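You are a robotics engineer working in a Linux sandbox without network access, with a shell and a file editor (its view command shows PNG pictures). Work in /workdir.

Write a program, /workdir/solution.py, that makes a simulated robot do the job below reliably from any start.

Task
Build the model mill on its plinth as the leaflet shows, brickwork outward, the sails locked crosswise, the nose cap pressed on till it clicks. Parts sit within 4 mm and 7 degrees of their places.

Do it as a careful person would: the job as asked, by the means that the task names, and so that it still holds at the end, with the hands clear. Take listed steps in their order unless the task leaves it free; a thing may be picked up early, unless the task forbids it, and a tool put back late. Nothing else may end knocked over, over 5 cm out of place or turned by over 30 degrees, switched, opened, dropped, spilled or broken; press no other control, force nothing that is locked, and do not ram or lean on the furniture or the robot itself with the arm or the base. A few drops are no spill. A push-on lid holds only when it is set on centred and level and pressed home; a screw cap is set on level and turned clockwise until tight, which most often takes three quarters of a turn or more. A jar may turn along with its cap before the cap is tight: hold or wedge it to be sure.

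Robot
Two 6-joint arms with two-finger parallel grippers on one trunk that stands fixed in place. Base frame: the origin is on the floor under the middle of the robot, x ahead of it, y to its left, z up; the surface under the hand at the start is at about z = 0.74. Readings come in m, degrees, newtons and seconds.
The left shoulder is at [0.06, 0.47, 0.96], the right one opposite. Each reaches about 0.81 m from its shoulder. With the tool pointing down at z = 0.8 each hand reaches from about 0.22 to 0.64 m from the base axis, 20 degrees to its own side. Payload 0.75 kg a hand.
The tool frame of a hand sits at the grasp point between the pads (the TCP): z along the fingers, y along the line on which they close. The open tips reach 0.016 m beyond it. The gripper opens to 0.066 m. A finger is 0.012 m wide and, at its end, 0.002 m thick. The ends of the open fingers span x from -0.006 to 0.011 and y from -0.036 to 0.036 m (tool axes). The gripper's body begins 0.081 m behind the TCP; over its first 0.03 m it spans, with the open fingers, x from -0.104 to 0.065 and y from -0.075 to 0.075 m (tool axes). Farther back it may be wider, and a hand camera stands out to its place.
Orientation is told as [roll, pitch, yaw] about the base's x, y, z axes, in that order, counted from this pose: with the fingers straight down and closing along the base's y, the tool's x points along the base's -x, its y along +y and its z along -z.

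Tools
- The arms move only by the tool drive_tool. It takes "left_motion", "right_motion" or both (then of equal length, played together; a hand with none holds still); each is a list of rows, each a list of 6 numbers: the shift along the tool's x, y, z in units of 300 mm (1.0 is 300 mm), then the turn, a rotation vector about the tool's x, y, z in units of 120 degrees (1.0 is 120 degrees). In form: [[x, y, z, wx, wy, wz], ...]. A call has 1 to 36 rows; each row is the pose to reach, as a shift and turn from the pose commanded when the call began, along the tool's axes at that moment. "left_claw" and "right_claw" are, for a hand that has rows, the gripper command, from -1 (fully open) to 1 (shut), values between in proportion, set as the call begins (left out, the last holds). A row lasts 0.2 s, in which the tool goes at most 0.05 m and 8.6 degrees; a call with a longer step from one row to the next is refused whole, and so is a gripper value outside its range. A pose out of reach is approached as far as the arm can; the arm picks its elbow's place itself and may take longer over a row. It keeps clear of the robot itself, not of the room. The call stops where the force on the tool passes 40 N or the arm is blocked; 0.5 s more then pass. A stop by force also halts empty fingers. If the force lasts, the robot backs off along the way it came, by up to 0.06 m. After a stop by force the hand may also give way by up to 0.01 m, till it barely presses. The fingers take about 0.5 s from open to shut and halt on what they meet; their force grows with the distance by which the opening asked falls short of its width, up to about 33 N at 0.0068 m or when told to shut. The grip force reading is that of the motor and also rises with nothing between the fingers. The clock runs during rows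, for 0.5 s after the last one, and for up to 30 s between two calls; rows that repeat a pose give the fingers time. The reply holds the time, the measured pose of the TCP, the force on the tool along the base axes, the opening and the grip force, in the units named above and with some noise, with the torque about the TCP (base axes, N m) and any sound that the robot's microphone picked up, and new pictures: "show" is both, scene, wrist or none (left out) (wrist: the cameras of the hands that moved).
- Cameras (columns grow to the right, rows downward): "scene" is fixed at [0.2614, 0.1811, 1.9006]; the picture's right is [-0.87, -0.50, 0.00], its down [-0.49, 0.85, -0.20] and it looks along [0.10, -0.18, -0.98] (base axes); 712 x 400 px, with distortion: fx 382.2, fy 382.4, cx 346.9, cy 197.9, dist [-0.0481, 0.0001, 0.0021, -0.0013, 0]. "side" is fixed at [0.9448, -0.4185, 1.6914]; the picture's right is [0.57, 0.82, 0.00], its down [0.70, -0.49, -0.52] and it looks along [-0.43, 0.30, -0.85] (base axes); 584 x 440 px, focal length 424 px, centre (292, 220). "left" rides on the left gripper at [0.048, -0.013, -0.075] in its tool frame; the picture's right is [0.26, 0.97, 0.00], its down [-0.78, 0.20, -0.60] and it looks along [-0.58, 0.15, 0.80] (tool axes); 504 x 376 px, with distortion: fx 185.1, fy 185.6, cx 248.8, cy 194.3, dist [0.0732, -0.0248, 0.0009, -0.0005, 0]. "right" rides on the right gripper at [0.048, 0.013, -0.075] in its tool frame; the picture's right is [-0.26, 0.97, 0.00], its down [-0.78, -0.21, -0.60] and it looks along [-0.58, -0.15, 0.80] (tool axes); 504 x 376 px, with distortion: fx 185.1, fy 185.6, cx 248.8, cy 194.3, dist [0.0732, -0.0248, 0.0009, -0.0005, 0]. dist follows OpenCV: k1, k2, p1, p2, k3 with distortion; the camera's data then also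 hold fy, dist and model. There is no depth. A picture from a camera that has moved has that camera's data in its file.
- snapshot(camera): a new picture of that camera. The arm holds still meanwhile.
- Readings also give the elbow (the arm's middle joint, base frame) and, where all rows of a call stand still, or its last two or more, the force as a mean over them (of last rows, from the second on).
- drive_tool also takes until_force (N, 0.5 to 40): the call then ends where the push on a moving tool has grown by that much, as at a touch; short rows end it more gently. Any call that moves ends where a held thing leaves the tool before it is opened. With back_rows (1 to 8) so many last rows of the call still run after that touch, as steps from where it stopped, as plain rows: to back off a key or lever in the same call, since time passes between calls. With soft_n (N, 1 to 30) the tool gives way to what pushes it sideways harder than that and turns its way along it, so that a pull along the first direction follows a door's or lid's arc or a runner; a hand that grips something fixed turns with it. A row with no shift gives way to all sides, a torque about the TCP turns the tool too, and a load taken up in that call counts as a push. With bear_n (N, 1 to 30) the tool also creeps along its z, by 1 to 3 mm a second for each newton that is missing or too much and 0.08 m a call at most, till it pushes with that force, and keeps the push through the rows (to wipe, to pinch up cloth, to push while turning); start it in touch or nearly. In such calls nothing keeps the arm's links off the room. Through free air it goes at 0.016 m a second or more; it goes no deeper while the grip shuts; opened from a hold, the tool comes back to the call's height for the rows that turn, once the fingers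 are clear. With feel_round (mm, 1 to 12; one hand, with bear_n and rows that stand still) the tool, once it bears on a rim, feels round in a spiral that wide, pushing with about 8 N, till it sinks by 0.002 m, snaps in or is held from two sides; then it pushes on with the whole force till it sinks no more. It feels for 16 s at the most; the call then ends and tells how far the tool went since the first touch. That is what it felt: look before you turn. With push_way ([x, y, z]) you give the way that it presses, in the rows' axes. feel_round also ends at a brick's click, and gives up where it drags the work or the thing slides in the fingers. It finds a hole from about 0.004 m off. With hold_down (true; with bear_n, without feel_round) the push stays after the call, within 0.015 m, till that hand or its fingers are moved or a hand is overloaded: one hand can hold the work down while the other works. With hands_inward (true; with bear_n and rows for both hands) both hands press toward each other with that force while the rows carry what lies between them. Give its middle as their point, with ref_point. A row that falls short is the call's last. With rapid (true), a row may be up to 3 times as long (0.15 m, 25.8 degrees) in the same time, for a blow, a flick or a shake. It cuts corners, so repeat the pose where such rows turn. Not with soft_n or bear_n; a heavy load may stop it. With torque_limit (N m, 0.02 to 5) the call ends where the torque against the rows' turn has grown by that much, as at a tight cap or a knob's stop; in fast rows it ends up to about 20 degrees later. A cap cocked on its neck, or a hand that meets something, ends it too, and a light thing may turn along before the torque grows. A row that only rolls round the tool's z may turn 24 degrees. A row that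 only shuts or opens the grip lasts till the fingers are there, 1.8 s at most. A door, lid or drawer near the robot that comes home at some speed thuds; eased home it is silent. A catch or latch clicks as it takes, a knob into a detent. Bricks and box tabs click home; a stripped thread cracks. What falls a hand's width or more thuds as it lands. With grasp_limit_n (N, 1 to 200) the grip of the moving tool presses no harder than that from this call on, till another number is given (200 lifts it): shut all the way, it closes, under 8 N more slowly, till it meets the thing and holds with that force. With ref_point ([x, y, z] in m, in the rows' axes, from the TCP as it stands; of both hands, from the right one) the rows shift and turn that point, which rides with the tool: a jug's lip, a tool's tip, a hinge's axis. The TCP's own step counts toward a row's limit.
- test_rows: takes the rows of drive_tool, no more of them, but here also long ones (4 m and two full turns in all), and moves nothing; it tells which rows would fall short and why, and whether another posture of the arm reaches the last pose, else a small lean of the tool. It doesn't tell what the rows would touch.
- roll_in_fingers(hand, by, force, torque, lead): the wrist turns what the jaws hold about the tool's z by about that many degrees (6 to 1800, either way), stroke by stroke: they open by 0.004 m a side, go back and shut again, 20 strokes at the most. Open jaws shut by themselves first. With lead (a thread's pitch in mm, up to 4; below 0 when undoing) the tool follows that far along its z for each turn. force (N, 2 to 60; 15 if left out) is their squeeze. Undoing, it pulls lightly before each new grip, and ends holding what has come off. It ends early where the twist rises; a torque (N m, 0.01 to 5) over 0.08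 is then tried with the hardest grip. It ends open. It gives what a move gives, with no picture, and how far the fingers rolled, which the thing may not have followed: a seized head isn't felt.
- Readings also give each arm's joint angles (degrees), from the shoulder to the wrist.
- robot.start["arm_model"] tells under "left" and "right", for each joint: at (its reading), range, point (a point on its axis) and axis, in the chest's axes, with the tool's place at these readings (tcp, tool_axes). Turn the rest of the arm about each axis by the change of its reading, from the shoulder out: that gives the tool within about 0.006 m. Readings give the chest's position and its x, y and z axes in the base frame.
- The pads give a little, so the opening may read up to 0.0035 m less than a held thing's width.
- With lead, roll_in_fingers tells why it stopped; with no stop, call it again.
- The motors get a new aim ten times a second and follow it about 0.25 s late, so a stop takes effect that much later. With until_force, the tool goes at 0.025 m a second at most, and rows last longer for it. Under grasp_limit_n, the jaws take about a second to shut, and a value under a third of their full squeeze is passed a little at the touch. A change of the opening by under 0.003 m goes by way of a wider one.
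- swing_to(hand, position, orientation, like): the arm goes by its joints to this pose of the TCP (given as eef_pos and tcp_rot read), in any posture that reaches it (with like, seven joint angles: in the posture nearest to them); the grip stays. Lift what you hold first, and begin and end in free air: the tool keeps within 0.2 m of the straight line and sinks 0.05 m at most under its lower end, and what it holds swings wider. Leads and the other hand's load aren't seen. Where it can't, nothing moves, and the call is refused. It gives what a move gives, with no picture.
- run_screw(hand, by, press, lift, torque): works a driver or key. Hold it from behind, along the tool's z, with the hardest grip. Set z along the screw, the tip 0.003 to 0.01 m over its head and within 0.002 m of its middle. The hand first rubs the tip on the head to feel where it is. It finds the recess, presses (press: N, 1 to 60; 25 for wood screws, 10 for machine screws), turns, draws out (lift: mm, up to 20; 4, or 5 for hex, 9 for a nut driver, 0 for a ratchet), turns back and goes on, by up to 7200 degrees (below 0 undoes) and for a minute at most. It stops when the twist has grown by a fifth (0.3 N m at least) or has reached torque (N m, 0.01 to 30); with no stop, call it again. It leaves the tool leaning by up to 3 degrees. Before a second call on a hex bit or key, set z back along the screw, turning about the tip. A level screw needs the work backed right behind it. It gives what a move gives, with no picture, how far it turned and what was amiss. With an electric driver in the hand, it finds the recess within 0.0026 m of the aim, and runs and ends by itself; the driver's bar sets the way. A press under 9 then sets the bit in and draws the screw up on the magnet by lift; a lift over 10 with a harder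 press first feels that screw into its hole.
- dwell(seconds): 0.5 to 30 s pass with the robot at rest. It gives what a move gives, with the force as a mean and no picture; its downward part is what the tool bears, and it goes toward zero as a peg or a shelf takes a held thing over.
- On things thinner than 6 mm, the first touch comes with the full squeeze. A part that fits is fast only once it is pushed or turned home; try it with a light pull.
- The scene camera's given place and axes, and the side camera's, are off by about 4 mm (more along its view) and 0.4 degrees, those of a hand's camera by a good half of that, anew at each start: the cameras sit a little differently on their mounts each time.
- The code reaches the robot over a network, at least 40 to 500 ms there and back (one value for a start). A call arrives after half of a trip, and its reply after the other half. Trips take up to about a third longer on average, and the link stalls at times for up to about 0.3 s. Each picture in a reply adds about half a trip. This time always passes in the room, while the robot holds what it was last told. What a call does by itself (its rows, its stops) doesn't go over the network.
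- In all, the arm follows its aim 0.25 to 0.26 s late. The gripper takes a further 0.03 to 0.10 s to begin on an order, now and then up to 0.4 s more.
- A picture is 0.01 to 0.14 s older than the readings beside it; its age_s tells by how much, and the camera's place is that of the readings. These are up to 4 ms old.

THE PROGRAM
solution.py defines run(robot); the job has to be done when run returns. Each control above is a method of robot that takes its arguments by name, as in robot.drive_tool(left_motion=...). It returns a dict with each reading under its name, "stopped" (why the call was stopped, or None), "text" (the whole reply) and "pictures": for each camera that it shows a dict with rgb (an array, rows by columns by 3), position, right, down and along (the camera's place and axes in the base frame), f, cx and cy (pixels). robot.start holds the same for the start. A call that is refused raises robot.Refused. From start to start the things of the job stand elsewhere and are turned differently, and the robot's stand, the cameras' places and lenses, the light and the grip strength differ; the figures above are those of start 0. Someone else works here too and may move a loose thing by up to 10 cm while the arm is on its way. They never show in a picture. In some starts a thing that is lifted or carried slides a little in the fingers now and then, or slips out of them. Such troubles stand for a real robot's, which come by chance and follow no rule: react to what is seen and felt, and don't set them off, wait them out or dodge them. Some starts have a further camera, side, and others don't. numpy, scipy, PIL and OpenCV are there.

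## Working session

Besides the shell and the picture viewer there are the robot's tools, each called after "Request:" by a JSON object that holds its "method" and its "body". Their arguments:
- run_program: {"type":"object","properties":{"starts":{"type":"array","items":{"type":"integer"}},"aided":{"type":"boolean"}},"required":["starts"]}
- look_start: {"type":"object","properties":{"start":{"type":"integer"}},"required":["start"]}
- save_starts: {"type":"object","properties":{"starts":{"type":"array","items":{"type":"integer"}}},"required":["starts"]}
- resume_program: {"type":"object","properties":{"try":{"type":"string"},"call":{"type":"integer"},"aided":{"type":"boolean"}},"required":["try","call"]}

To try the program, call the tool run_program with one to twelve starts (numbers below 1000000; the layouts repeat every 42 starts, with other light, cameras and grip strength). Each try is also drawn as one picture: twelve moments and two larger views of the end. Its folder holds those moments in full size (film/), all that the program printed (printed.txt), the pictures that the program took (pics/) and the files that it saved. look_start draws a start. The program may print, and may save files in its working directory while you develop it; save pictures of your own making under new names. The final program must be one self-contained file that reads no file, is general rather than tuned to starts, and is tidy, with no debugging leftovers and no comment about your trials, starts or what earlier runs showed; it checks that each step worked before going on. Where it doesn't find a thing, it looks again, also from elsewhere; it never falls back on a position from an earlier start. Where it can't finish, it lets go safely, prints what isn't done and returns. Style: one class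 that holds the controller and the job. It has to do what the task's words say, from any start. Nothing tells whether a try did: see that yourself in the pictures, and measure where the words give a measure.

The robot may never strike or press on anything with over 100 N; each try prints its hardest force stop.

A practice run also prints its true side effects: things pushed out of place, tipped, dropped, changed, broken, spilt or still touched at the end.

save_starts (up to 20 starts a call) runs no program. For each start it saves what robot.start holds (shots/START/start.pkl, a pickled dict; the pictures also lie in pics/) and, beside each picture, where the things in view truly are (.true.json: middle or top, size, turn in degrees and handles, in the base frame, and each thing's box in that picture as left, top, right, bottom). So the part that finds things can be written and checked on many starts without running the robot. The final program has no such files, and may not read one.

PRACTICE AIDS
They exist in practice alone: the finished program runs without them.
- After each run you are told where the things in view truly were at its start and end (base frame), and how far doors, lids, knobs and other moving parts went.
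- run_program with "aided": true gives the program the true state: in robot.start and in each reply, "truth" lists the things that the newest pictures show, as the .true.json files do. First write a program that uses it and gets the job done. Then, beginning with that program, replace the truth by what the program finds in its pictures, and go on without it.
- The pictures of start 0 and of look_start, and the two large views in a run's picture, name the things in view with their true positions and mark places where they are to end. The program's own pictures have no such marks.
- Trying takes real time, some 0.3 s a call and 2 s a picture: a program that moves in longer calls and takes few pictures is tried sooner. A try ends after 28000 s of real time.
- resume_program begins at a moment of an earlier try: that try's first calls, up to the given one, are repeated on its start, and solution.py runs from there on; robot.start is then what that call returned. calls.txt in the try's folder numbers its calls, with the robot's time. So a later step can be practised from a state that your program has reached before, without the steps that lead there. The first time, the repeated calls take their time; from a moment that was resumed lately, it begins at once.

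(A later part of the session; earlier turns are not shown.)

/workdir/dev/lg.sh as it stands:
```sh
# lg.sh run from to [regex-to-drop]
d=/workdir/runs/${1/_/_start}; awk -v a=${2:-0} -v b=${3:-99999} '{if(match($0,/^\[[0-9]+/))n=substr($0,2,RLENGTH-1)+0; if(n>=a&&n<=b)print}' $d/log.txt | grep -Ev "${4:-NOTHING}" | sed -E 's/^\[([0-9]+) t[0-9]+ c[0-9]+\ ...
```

View /workdir/runs/028_start152/film.png

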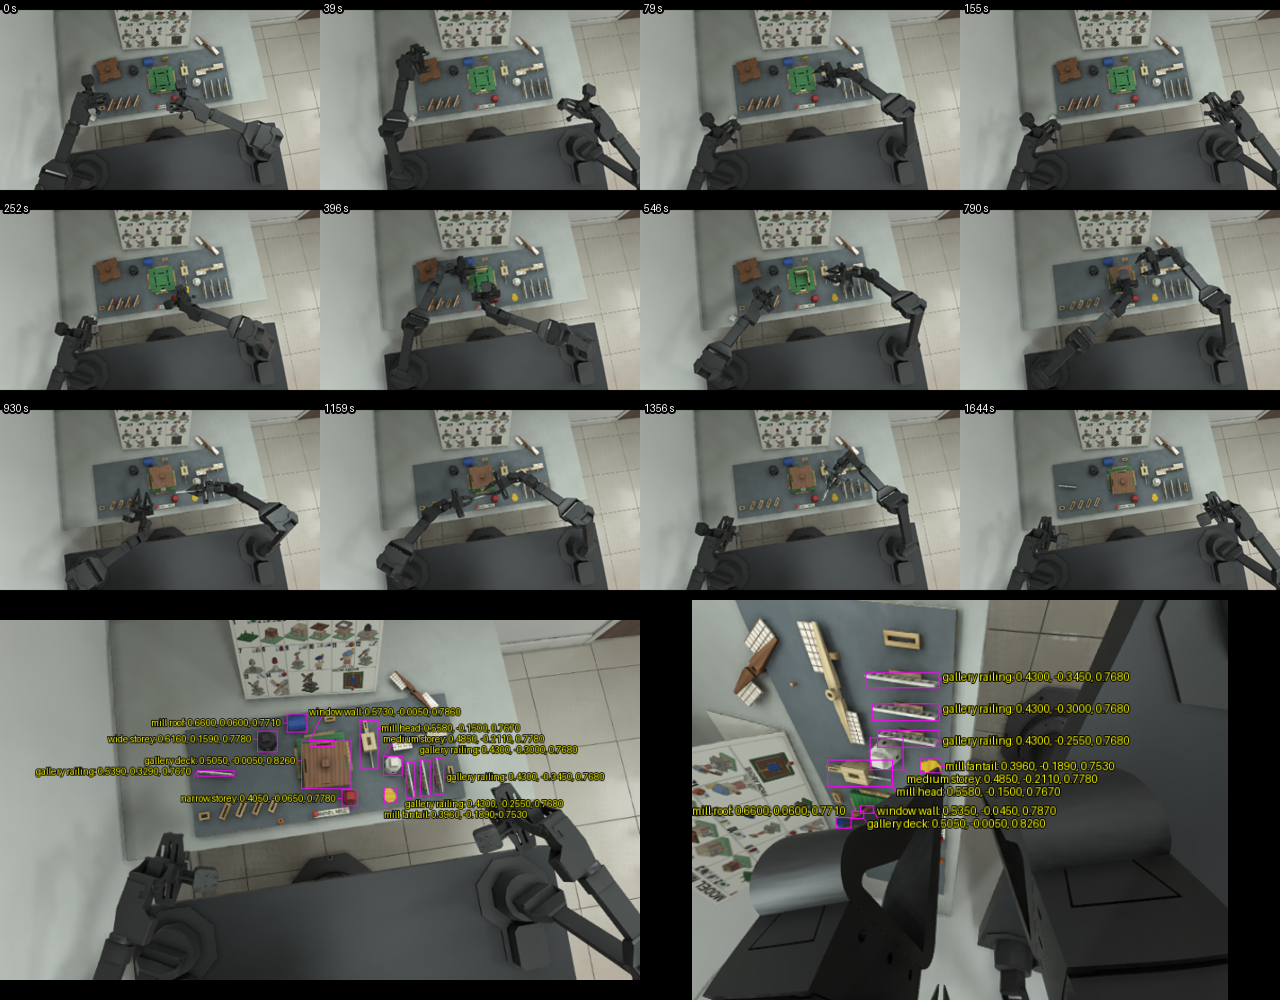

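```bash
cd /workdir; bash dev/lg.sh 028_152 730 890 | cut -c1-130; for s in 148 154 156 166 155 331 289 140; do grep -h -E "fit back (railing|window wall)" runs/028_start$s/log.txt | cut -c1-120; done
```

```text
731 look l fronrail:.27
731 take left front railing cost 12.3 w 4 slant 0 at [38.6 0 17] dir [-.9 0 -.5]
735 look l fronrail:.61
739 look l fronrail:.54
741 look l fronrail:.57
748 look l fronrail:.52
748 took gap 3.8 3.1 [-2 -.1 1.1 -1 -8.9 8.2]
748 fit back railing left [-24.4 68.5 39.4 -75.1 61.9 111.1]
754 look r widestor:.50 deck:.82 fronrail:.34
755 look l deck:.72 fronrail:.55
760 look l deck:.78 fronrail:.56
761 look r deck:.82 fronrail:.25
765 lined [2.3 -1.6 9.5 .1 -.1 .2]
767 look r deck:.83 fronrail:.26
767 saw [4.1 -6.2 .3 .2 -.1 .3] v1 [4.7 -.3 .5] base [-5.6 -.4 .2 .2 0 .5]
772 look l deck:.79 fronrail:.41
773 look r deck:.82 fronrail:.30
777 lined [2.2 -3.3 15.5 -.3 .2 .2]
779 look r deck:.80 fronrail:.34
779 saw [1.5 -5.4 3.2 -.3 .2 .3] v1 [2.4 -3.4 3.1] base [-6.5 .1 .1 .3 .1 .3]
784 look l deck:.78 fronrail:.47
785 look r deck:.79 fronrail:.32
789 lined [2.7 -2.7 13.3 .1 .1 .1]
791 look r deck:.77 fronrail:.35
791 saw [1.1 -3.6 6.8 -4.6 -.1 0] v1 [2.1 -.4 .8] base [-11.7 .9 2.2 .1 .5 .3]
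793 look r deck:.80 fronrail:.32
793 saw [-1.1 -3.1 8.4 -6.4 -.1 .1] v0.4 [-1.7 2.2 .8] base [-14.1 -.3 2.6 .1 2.5 -.2]
798 look l deck:.71 fronrail:.47
799 look r deck:.78 fronrail:.27
803 lined [-.5 2.4 11.1 .1 -.1 -.6]
805 look r deck:.82 fronrail:.52
806 look l deck:.77 fronrail:.49
806 saw [.8 -8.1 -3.6 2 -20.9 2.2] v1 [-2.2 3.3 1.6] base [-25.2 -.4 0 0 -.1 -.9]
811 look l deck:.77 fronrail:.42
812 look r deck:.81 fronrail:.45
816 lined [-2.5 -1.4 27.4 -1.5 .6 -.4]
818 look r deck:.79 fronrail:.52
819 look l deck:.36 fronrail:.50
819 saw [-4.8 -4.1 32.7 .6 3.7 3] v1 [-4.9 -.9 29.8] base [-29 -.3 -1.1 .2 -.3 -3.7]
824 look l deck:.85 fronrail:.55
825 look r deck:.85 fronrail:.47
829 lined [-1.8 -2.8 34.3 -1.9 .7 -.2]
831 look r deck:.86 fronrail:.33
831 saw [.6 -4.8 32.4 -2.4 .7 .3] v1 [.5 -4.9 32.2] base [-30.7 -.7 -.2 -.1 -.2 -3.5]
836 look l deck:.73 fronrail:.52
837 look r deck:.87 fronrail:.45
841 lined [-1.2 -4.7 40.8 -2.5 .8 -.1]
843 look r deck:.87 fronrail:.42
843 saw [-3.1 -2.3 39.8 -2.8 .9 -.5] v1 [-3.1 -2.3 39.7] base [-30.9 -.8 -.1 -.1 -.2 -3.5]
848 look l deck:.72 fronrail:.53
849 look r deck:.86 fronrail:.46
853 lined [.2 -2.5 33 -1.7 .6 -.1]
855 look r deck:.87 fronrail:.47
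855 saw [3.3 -2.5 30.5 -2 .7 -.2] v1 [3.4 -2.7 30.5] base [-30.9 -.7 -.1 -.1 -.2 -3.5]
855 TROUBLE the back railing does not go in add/fit/fit/pass_gate
856 STEP back railing
856 change pass [-105.7 30.1 94.5] up [-.3 -.6 .8]
861 look l righrail:.40 leftrail:.32 fronrail:.48
864 look r fronrail:.35
864 take right front railing cost 12.3 w 4 slant 0 at [-12.9 0 17] dir [.9 0 -.5]
867 look r fronrail:.77
870 look r fronrail:.53
875 look r fronrail:.62
875 took gap 3.8 17.3 
875 TROUBLE the front railing is not where the hand is add/fetch/change_grasp/change_grasp/take/take/close_on
877 change lay [6.9 313.7 18.5] up [.3 0 .9]
883 look l plin:.47 fronrail:.47
888 END 6 deck 264
[150 t298 c94]  fit back window wall right [26.9 66.5 43.2 64.9 57.8 -94.2]
[449 t785 c140]  fit back railing left [-27.4 68.5 35.3 -61.2 58.7 -84.4]
[163 t377 c136]  fit back window wall right [27.0 65.7 45.3 66.0 56.1 -92.8]
[557 t1032 c179]  fit back railing left [-26.5 68.8 34.3 -62.3 59.7 -89.8]
[144 t339 c153]  fit back window wall right [31.1 62.3 45.0 43.9 52.5 97.1]
[479 t928 c192]  fit back railing right [26.9 66.7 32.9 51.0 63.3 -86.7]
[536 t1040 c199]  fit back railing right [25.0 68.3 44.2 82.0 59.8 -110.1]
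[149 t353 c157]  fit back window wall right [28.8 66.3 43.2 58.8 56.3 -91.1]
[693 t1318 c226]  fit back railing left [-26.4 67.8 34.9 -62.2 59.1 -91.0]
[153 t316 c82]  fit back window wall right [30.1 64.9 40.1 45.2 57.0 97.1]
[444 t782 c112]  fit back railing right [27.6 68.7 32.8 59.9 59.2 -89.8]
[157 t367 c124]  fit back window wall right [27.4 68.1 39.9 62.4 59.7 -93.5]
[507 t1032 c167]  fit back railing right [24.6 66.0 39.8 63.3 61.1 82.1]
[161 t359 c136]  fit back window wall right [27.2 70.1 35.9 60.8 62.2 -92.5]
[535 t929 c176]  fit back railing left [-24.9 69.7 30.8 -61.7 64.3 86.4]
[105 t199 c63]  fit back window wall left [-27.1 58.9 45.5 -30.6 63.9 -108.5]
[396 t675 c105]  fit back railing left [-21.2 57.0 49.5 -48.6 62.8 -94.4]
```

```bash
cd /workdir; cat dev/show.py | head -30; sed -n 1,60p dev/harness.py
```

```text
# show.py run n[:x,y,w,h,scale][o] ...   raw pictures (o: overlay) of call numbers
import sys,pickle,cv2,numpy as np,glob
d=glob.glob('/workdir/runs/'+sys.argv[1].replace('_','_start'))[0];f=open(d+'/calls.pkl','rb');L=[]
while 1:
    try:c=pickle.load(f)
    except Exception:break
    if isinstance(c[2],dict):L.append(c)
n0=L[0][1].get('n',0)
I=[]
for a in sys.argv[2:]:
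    o=a.endswith('o');a=a.rstrip('o');n,*c=a.split(':');n=int(n)
    im=cv2.imread(f'{d}/ov/{n:04d}.jpg') if o else (255*(cv2.imdecode(list(L[n-n0][2]['pictures'].values())[0]['rgb'],1)[...,::-1]/255)**.8).astype(np.uint8);k=2 if o else 1
    x,y,w,h,s=map(float,c[0].split(',')) if c else (0,0,im.shape[1]/k,im.shape[0]/k,1)
    im=cv2.resize(im[int(y*k):int((y+h)*k),int(x*k):int((x+w)*k)],None,fx=s/k,fy=s/k,interpolation=cv2.INTER_CUBIC if s>k else cv2.INTER_AREA);cv2.putText(im,str(n),(3,14),0,.5,(0,255,255),1);I.append(im)
h=max(i.shape[0] for i in I);w=max(i.shape[1] for i in I);cols=min(len(I),max(1,1520//w));O=np.zeros((h*-(-len(I)//cols),w*cols,3),np.uint8)
for k,i in enumerate(I):O[k//cols*h:k//cols*h+i.shape[0],k%cols*w:k%cols*w+i.shape[1]]=i
cv2.imwrite('/workdir/tmp/a.png',O)
import pickle,time,os,sys,gzip,resource,traceback
np.set_printoptions(precision=2,suppress=True,linewidth=170)
cv2.setNumThreads(1)
LOGF=None
def log(*a):
    global LOGF
    if LOGF is None: LOGF=sys.stdout if os.environ.get('OFFLINE') else open('log.txt','w',buffering=1)
    print(*a,file=LOGF)
def mmdeg(t): return (t/spread(1,1)).round(1)
class Rec:
    def __init__(s,r):
        s.r=r;s.start=r.start;s.Refused=r.Refused;s.n=0;s.t=0;s.truth={};s.f=open('calls.pkl','wb');s.save('start',{},r.start)
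    def save(s,k,kw,r):
        if isinstance(r,dict):
            s.t=r.get('time',s.t);r=dict(r);r['pictures']={c:{**p,'rgb':cv2.imencode('.png',np.asarray(p['rgb'],np.uint8),[cv2.IMWRITE_PNG_COMPRESSION,1])[1]} for c,p in (r.get('pictures') or {}).items()}
            for l in r.get('text','').split('\n'):
                if any(w in l for w in('sound','click','thud','heard')): log('   SOUND',s.n,l)
        pickle.dump((k,kw,r),s.f);s.f.flush()
    def __getattr__(s,k):
        def call(**kw):
            try:r=getattr(s.r,k)(**kw)
            except s.Refused as e:s.save(k,kw,str(e));log('REFUSED',k,e);raise
            s.n+=1;s.save(k,kw,r);return r
        return call
def load_calls(d):
    L=[];f=open(d+'/calls.pkl','rb')
    while True:
        try:L.append(pickle.load(f))
        except Exception:return L
def unpack(r): return {**r,'pictures':{c:{**p,'rgb':cv2.imdecode(p['rgb'],1)} for c,p in r['pictures'].items()}}
class Diverged(BaseException):pass
class Replay:
    class Refused(Exception):pass
    def __init__(s,d,n=0):
        s.L=[c for c in load_calls(d)];s.start=unpack(s.L[0][2]);s.n=n;s.t=0
        s.i=[i for i,c in enumerate(s.L) if isinstance(c[2],dict)][n]
    def __getattr__(s,k):
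        def call(**kw):
            s.i+=1
            if s.i>=len(s.L):raise Diverged('end')
            k0,kw0,r=s.L[s.i]
            if k0!=k or kw0.get('camera')!=kw.get('camera'):raise Diverged(f'call {s.n+1}: {k} {kw.get("camera")} vs {k0} {kw0.get("camera")}')
            if isinstance(r,str):raise s.Refused(r)
            s.n+=1;s.t=r.get('time',s.t);return unpack(r)
        return call
class Pk(pickle.Pickler):
    def persistent_id(s,o):
        if o is Record:return 'Record'
        if isinstance(o,Record) and id(o) in s.models:return s.models[id(o)]
def model_table(b):
    T={t.name:t.model for t in(b.mat,b.plinth,b.leaflet)};T.update({s.name:s.model for s in b.steps});T.update(f0=b.fingers[0],f1=b.fingers[1]);return T
def save_state(b,fn,**more):
    with open(fn,'wb') as f:
        p=Pk(f,2);p.models={id(m):n for n,m in model_table(b).items()};p.dump({**{k:v for k,v in vars(b).items() if k not in('robot','steps','views')},**more})
def load_state(b,fn):
    T=model_table(b);T['Record']=Record;u=pickle.Unpickler(open(fn,'rb'));u.persistent_load=lambda k:T[k];vars(b).update(u.load())
def slim(v): return Record(**{**vars(v),'image':None,'distances':None,'tints':{}})
def overlay(b,v,sc=2,only=None,crop=None):
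    o=cv2.resize((255*(v.rgb[...,::-1]/255)**.75).astype(np.uint8),None,fx=sc,fy=sc,interpolation=cv2.INTER_CUBIC)
    for t in b.things() if only is None else only:
```

```bash
cd /workdir; ls; wc -l src/*
```

```text
dev
ed.py
mk.py
pics
runs
shots
solution.py
src
start0
tmp
   301 src/a_geometry.py
   198 src/b_models.py
   217 src/c_pictures.py
   220 src/d_arm.py
   282 src/e_estimate.py
   230 src/f_motion.py
   250 src/g_search.py
   184 src/h_plan.py
   232 src/i_handling.py
   282 src/j_job.py
     4 src/z_end.py
  2400 total
```

```bash
cd /workdir; cat src/j_job.py
```

```text
    # ------------------------------------------------------------ seating a part

    @staticmethod
    def on_shaft(step):
        return step.seat[2, 2] < 0.5

    def misfit(self, step, thing):
        """The twist from the seat to the part; a turn about the shaft counts for the light sail alone."""
        seat, frame = self.seat(step), self.where(thing)
        if self.on_shaft(step) and step.name != "light sail":
            frame = pose(frame[:3, 3], turn_onto(seat[:3, 2], frame[:3, 2]) @ seat[:3, :3])
        return twist_between(seat, frame)

    def sits(self, step, thing):
        """Whether the part is seen in its place; on the shaft it has more play."""
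        self.relabel_for(step, thing)
        allowed = spread(4.2, 10) if self.on_shaft(step) else spread(3.5, 6.5)
        fast = self.clicked or step is not self.steps[-1]
        return fast and np.linalg.norm((self.misfit(step, thing) / allowed).reshape(2, 3), axis=1).max() < 1

    def take_aim(self, work):
        """Notes where the seat is and how the part is held. A part on the shaft may be rocking the mill,
        so the seat then stays where it was, and only its turn is renewed."""
        seat, thing = self.seat(work.step), work.thing
        if self.threaded(thing):
            turned_like = seat if work.step.name == "light sail" else self.where(thing)
            seat = frames_of(work.seat[:3, 3], turned_like[:3, 1], work.seat[:3, 2])
        work.seat, work.grip = seat, inverse(thing.value)

    @staticmethod
    def seating(work, height):
        """The tool's pose that holds the part so far before its seat."""
        return work.seat @ pose(Z * height) @ work.aside @ work.grip

    def post_watcher(self, work, space):
        """Sets the other hand's camera across the working hand's line of sight, and elsewhere than at the last attempt."""
        watcher, thing, threading = self.other(work.arm), work.thing, self.on_shaft(work.step)
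        point = carry(work.seat, Z * thing.model.entry)
        if threading:
            point = carry(self.built["head"].value, SHAFT_TIP + 15 * MM * X)
        own, last = (unit(self.where(arm.camera)[:3, 3] - point) for arm in (work.arm, watcher))

        def dislike(ways):
            across = 2 * (ways[:, 2] - 0.3) ** 2 + 10 * (ways @ work.seat[:3, 2] + 0.35) ** 2 + 10 * (ways @ own) ** 4
            return (across if threading else self.off_broadside(thing, ways)) + 4 * (work.arm.wear > 1) * (ways @ last) ** 4

        if self.look_on(watcher, point, dislike, max(thing.model.radius, 25 * MM * threading), space):
            work.cameras.append(watcher.camera)

    def watch(self, work, cameras, touched=1.0):
        """Looks at the part and at what it is to sit on, which may have been rocked; tells whether it was seen.
        If the part seems to have slid in the fingers, their own camera has the last word."""
        thing, before = work.thing, work.thing.value
        bases = [self.built[work.step.base]] + [self.built["dark sail"] for _ in range(work.step.name == "light sail")]
        for part in self.built.values():
            self.unsettle(part, spread(0.25, 0.35) * touched * (1 + 3 * (part.freedom is THREADED)))
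        self.unsettle(thing, spread(0.5, 1.2))
        views = [self.look(camera, *bases, thing) for camera in cameras]
        if thing.holder and cameras[-1] is not work.arm.camera and apart(thing.value, before)[0] > 2.5 * MM:
            self.unsettle(thing, spread(0.5, 1.2))
            views.append(self.look(work.arm.camera, *bases, thing))
        return max(view.scores.get(thing, 0) for view in views) > SURE

    def gauge(self, work):
        """The part's misfit after a push, as seen from the side; on the shaft it takes both cameras."""
        self.watch(work, work.cameras[::-1][:1 + self.on_shaft(work.step)], 2)
        self.report("saw", work)  # DEV
        return self.misfit(work.step, work.thing)

    def push(self, work, start, end, vigour=0):
        """Moves the part from one height to the other, rubbing it to and fro so that it slips in.
        The arm yields outward as it presses, so it aims a little inward, and learns from its misses."""
        arm, threading, count = work.arm, self.on_shaft(work.step), 3 + int(abs(start - end) / (4 * MM) + 27 * vigour)
        _, outward, axis = frames_of(0 * Z, work.seat[:3, 3] - arm.shoulder, work.seat[:3, 2])[:3, :3].T
        tools = np.array([self.seating(work, height) for height in np.linspace(start, end, count)])
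        self.rub(arm, shifted(tools, work.lead - 0.8 * MM * outward * max(vigour, threading)), axis, vigour)
        self.report(f"pushed {vigour}", work)  # DEV
        miss, gain = carry(tools[-1], PINCH) - carry(arm.tool, PINCH), 0.35 * (not vigour) if threading else 0.25 * vigour
        work.lead = np.clip(work.lead + gain * (miss - axis * (miss @ axis)), -1.5 * MM, 1.5 * MM)

    def line_up(self, work, gate):
        """Holds the part just before the gate, after a look at it there."""
        self.settle(work.arm, self.seating(work, gate.height + 5 * MM), 2.5 * MM)
        self.watch(work, work.cameras)
        self.take_aim(work)
        self.settle(work.arm, self.seating(work, gate.height + 2.5 * MM), 0.8 * MM, work.seat[:3, 2])
        self.report("lined", work)  # DEV

    def pass_gate(self, work, gate):
        """Lines the part up and tries it lightly, each time a little differently, until it goes in."""
        for attempt, vigour in zip(range(8), itertools.cycle(gate.vigours)):
            work.aside = nudged(np.eye(4), self.random.normal(0, attempt * spread(0.06 * (X + Y), 0.07 * Z)))
            self.line_up(work, gate)
            aim = gate.height - gate.depth
            self.push(work, aim + 2.5 * MM if vigour else gate.height + MM, aim, vigour)
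            misfit = self.gauge(work)
            if 1.2 * MM < gate.height - misfit[2] < THROUGH:
                self.push(work, aim, aim - 3 * MM, 0.4 * vigour)
                misfit = self.gauge(work)
            level = self.on_shaft(work.step) or abs(misfit[4]) < 4 * DEG
            if gate.height - misfit[2] > THROUGH and np.linalg.norm(misfit[:2]) < 3.5 * MM and level:
                work.aside, work.lead = nudged(np.eye(4), twist_between(np.eye(4), work.aside) / 2), work.lead / 2
                return
        raise Trouble(f"the {work.step.name} does not go in")

    def press_home(self, work):
        """Slides the part on, stretch by stretch; where it sticks, the hand eases off and then rubs it on.
        On the shaft it gives up sooner, since a part that sticks there takes the tower along."""
        height, stalls, threading = self.misfit(work.step, work.thing)[2], 0, self.on_shaft(work.step)
        for _ in range(14):
            stretch = (10 if threading else 14) * MM / (1 + bool(stalls))
            self.push(work, height - MM, max(height - stretch, -(2 + stalls) * MM), 0.2 * stalls)
            height, before = self.gauge(work)[2], height
            if height < (2 + 0.5 * stalls) * MM:
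                return
            stalls = (stalls + 1) * (height > before - 3 * MM)
            if stalls:
                self.settle(work.arm, self.seating(work, height + MM), MM)
            if stalls > (2 if threading else 4):
                break
        raise Trouble(f"the {work.step.name} does not go home")

    def square_up(self, arm, step, thing):
        """Turns and shifts a part of the tower, within its play, toward where the leaflet has it."""
        frame, start, most = self.where(thing), arm.tool, spread(1.5 * (X + Y), 15 * Z)
        twist = np.clip(twist_between(frame, self.drawn_place(step)), -most, most)
        if np.abs(twist / spread(1.4, 1.2)).max() > 1:
            self.glide(arm, nudged(frame, twist) @ inverse(frame) @ start)
        for part in self.with_riders(thing) if not thing.holder else ():
            part.value = arm.tool @ inverse(start) @ part.value

    def brace(self, arm):
        """Takes hold of the head."""
        head, other = self.built["head"], self.other(arm)
        tools, widths, costs = tools_for(BRACES, 10)
        slants = np.array([0, -9, 9, -18, 18]) * DEG
        tools = np.array([makeshift(tools, widths, slant, (costs == 0) * widths * abs(np.sin(slant)) / 2) for slant in slants])
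        costs = costs + self.reach_costs(arm, head, head.value @ tools, widths, 0 * Z) + (slants[:, None] / (3 * DEG)) ** 2
        fine = np.isfinite(costs)
        if fine.any():
            balls = self.arm_balls(arm, self.postures(arm, head.value @ tools[fine]), WIDEST)
            costs[fine] += 99 * (least_gap(balls, self.body(other)) < 5 * MM)
        self.brace_costs = costs  # DEV
        if not costs.min() < 99:
            raise Trouble("the head cannot be held")
        best = np.unravel_index(costs.argmin(), costs.shape)
        self.close_on(arm, head, tools[best], widths[best[1]])

    def squeeze(self, arms, tools, before, after):
        """Has the hands push against each other, going from one force and common shift to the next."""
        motions = {}
        for arm, tool, sign in zip(arms, tools, (1, -1)):
            leverage = sign * tool[:3, :3] @ tool_rates(joint_frames(0, arm.joints))[:3]
            aims = motions[arm] = []
            for force, shift in (before + (after - before) * share for share in (0.3, 0.6, 0.9, 1, 1, 1)):
                way = np.tanh(force @ leverage / 0.15) * (sign > 0)
                aims.append(self.aim_for(arm, self.postures(arm, shifted(tool, shift)), way, sign * force))
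            if not np.isfinite(aims).all():
                raise Trouble(f"the {arm.name} arm does not reach that far")
        rows = {f"{arm.name}_motion": [(twist_between(arm.commanded, aim) / spread(300, 120)).tolist() for aim in aims]
                for arm, aims in motions.items()}
        reply = self.robot.drive_tool(**rows)
        for arm in arms:
            arm.commanded = motions[arm][-1]
        self.check_move(reply, arms)

    def click(self, work):
        """Presses the cap on, harder and harder until it clicks, while the other hand takes up the push.
        If nothing is heard, a light pull shows whether it is fast."""
        arm, helper = work.arm, self.other(work.arm)
        self.settle(arm, self.seating(work, self.misfit(work.step, work.thing)[2]), MM)
        self.brace(helper)
        tools, state = [arm.tool, helper.tool], np.zeros((2, 3))
        line = unit(carry(tools[1], PINCH) - carry(tools[0], PINCH))
        for force in (2, 4, 6, 8, 10, 12, 14, 17, 20, 23, 26):
            state, before = np.array([line * force, state[1] - 0.8 * (helper.tool - tools[1])[:3, 3]]), state
            self.squeeze([arm, helper], tools, before, state)
            self.report(f"squeeze {force} {state[1] / MM}", work)  # DEV
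            if self.clicked or apart(inverse(tools[1]) @ tools[0], inverse(helper.tool) @ arm.tool)[0] > 14 * MM:
                break
        self.squeeze([arm, helper], tools, state, state / 2)
        self.squeeze([arm, helper], tools, state / 2, state * 0)
        self.report("squeeze 0", work)  # DEV
        if not self.clicked:
            self.glide(arm, self.seating(work, 14 * MM), 4 * MM)
            self.clicked = self.gauge(work)[2] < 3 * MM
            if not self.clicked:
                raise Trouble("the nose cap did not click")
        self.let_go(arm)
        self.watch(work, work.cameras[:1], 2)
        self.square_up(helper, self.step_named("head"), self.built["head"])
        self.let_go(helper)

    def fit(self, step, thing):
        """Seats a held part while the other hand's camera looks on from the side."""
        arm, model = thing.holder, thing.model
        work = Record(step=step, thing=thing, arm=arm, cameras=[arm.camera], seat=self.seat(step), aside=np.eye(4), lead=0 * Z)
        self.take_aim(work)
        arm.wear, self.clicked = arm.wear + 1, self.clicked and self.threaded(thing)
        hover, home = (self.seating(work, height) for height in (model.entry + HOVER, 0))
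        space = self.make_room(arm, [hover, home, home @ pose(-Z * STANDOFF)])
        if not self.depth_in(step, thing):
            self.travel(arm, self.postures(arm, hover))
        arm.way_back = hover
        self.post_watcher(work, space)
        self.unsettle(thing, SLACKS[1] / 2)
        self.watch(work, work.cameras[::-1])
        self.take_aim(work)
        for gate in model.gates:
            if gate.height - self.misfit(step, thing)[2] < THROUGH:
                self.pass_gate(work, gate)
        if step is self.steps[-1]:
            self.click(work)
        else:
            self.press_home(work)
            if any(later.base == step.name for later in self.steps):
                self.square_up(arm, step, thing)
            self.let_go(arm)
        self.unsettle(thing, spread(1, 1 + 2 * self.on_shaft(step)))
        seen = self.watch(work, work.cameras, 2)
        self.report("left", work)  # DEV
        if not (seen and self.sits(step, thing)):
            raise Trouble(f"the {step.name} does not sit in its place")

    # ------------------------------------------------------------ the job

    def recover(self, trouble):
        """Draws the hands back from whatever they were at, an empty one first."""
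        print(f"Trying again: {trouble}.")
        self.unsettle_mat(3)
        for part in self.built.values():
            self.unsettle(part, spread(0.4, 0.8))
        for arm in sorted(self.arms, key=lambda arm: bool(arm.load)):
            with contextlib.suppress(Trouble, self.robot.Refused):
                if arm.load and self.threaded(arm.load):
                    self.let_go(arm)
                elif arm.way_back is not None:
                    self.back_off(arm)

    def attempt(self, action, tries):
        for self.failures in range(tries):
            try:
                action()
                return True
            except (Trouble, self.robot.Refused, ValueError, IndexError, cv2.error) as trouble:
                self.recover(trouble)
        return False

    def left_in_seat(self, step):
        """The part that an earlier attempt left in the step's seat, if a new look shows that it sits well."""
        for thing in self.loose_parts(step):
            if thing.known and not thing.holder and self.depth_in(step, thing):
                self.inspect(thing)
                if self.sits(step, thing):
                    return thing
        return None

    def add(self, step):
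        thing = self.left_in_seat(step)
        if not thing:
            self.look_ahead(step)
            thing = self.fetch(step)
            self.fit(step, thing)
        self.built[step.name] = thing
        thing.base, thing.freedom = self.built[step.base], THREADED if self.on_shaft(step) else 1

    def withdraw(self):
        """Lays down what is still held and takes the hands away."""
        for arm in self.arms:
            if arm.load:
                self.attempt(lambda: arm.load and self.park(arm.load), 3)
        for arm in self.arms:
            self.attempt(lambda: self.go_home(arm), 3)

    def build(self):
        if self.attempt(self.survey, 3):
            for step in self.steps:
                if not self.attempt(lambda: self.add(step), 10):
                    break
        self.withdraw()
        missing = [step.name for step in self.steps if step.name not in self.built]
        print(f"Not done: {', '.join(missing)}." if missing else "The mill is built.")
```

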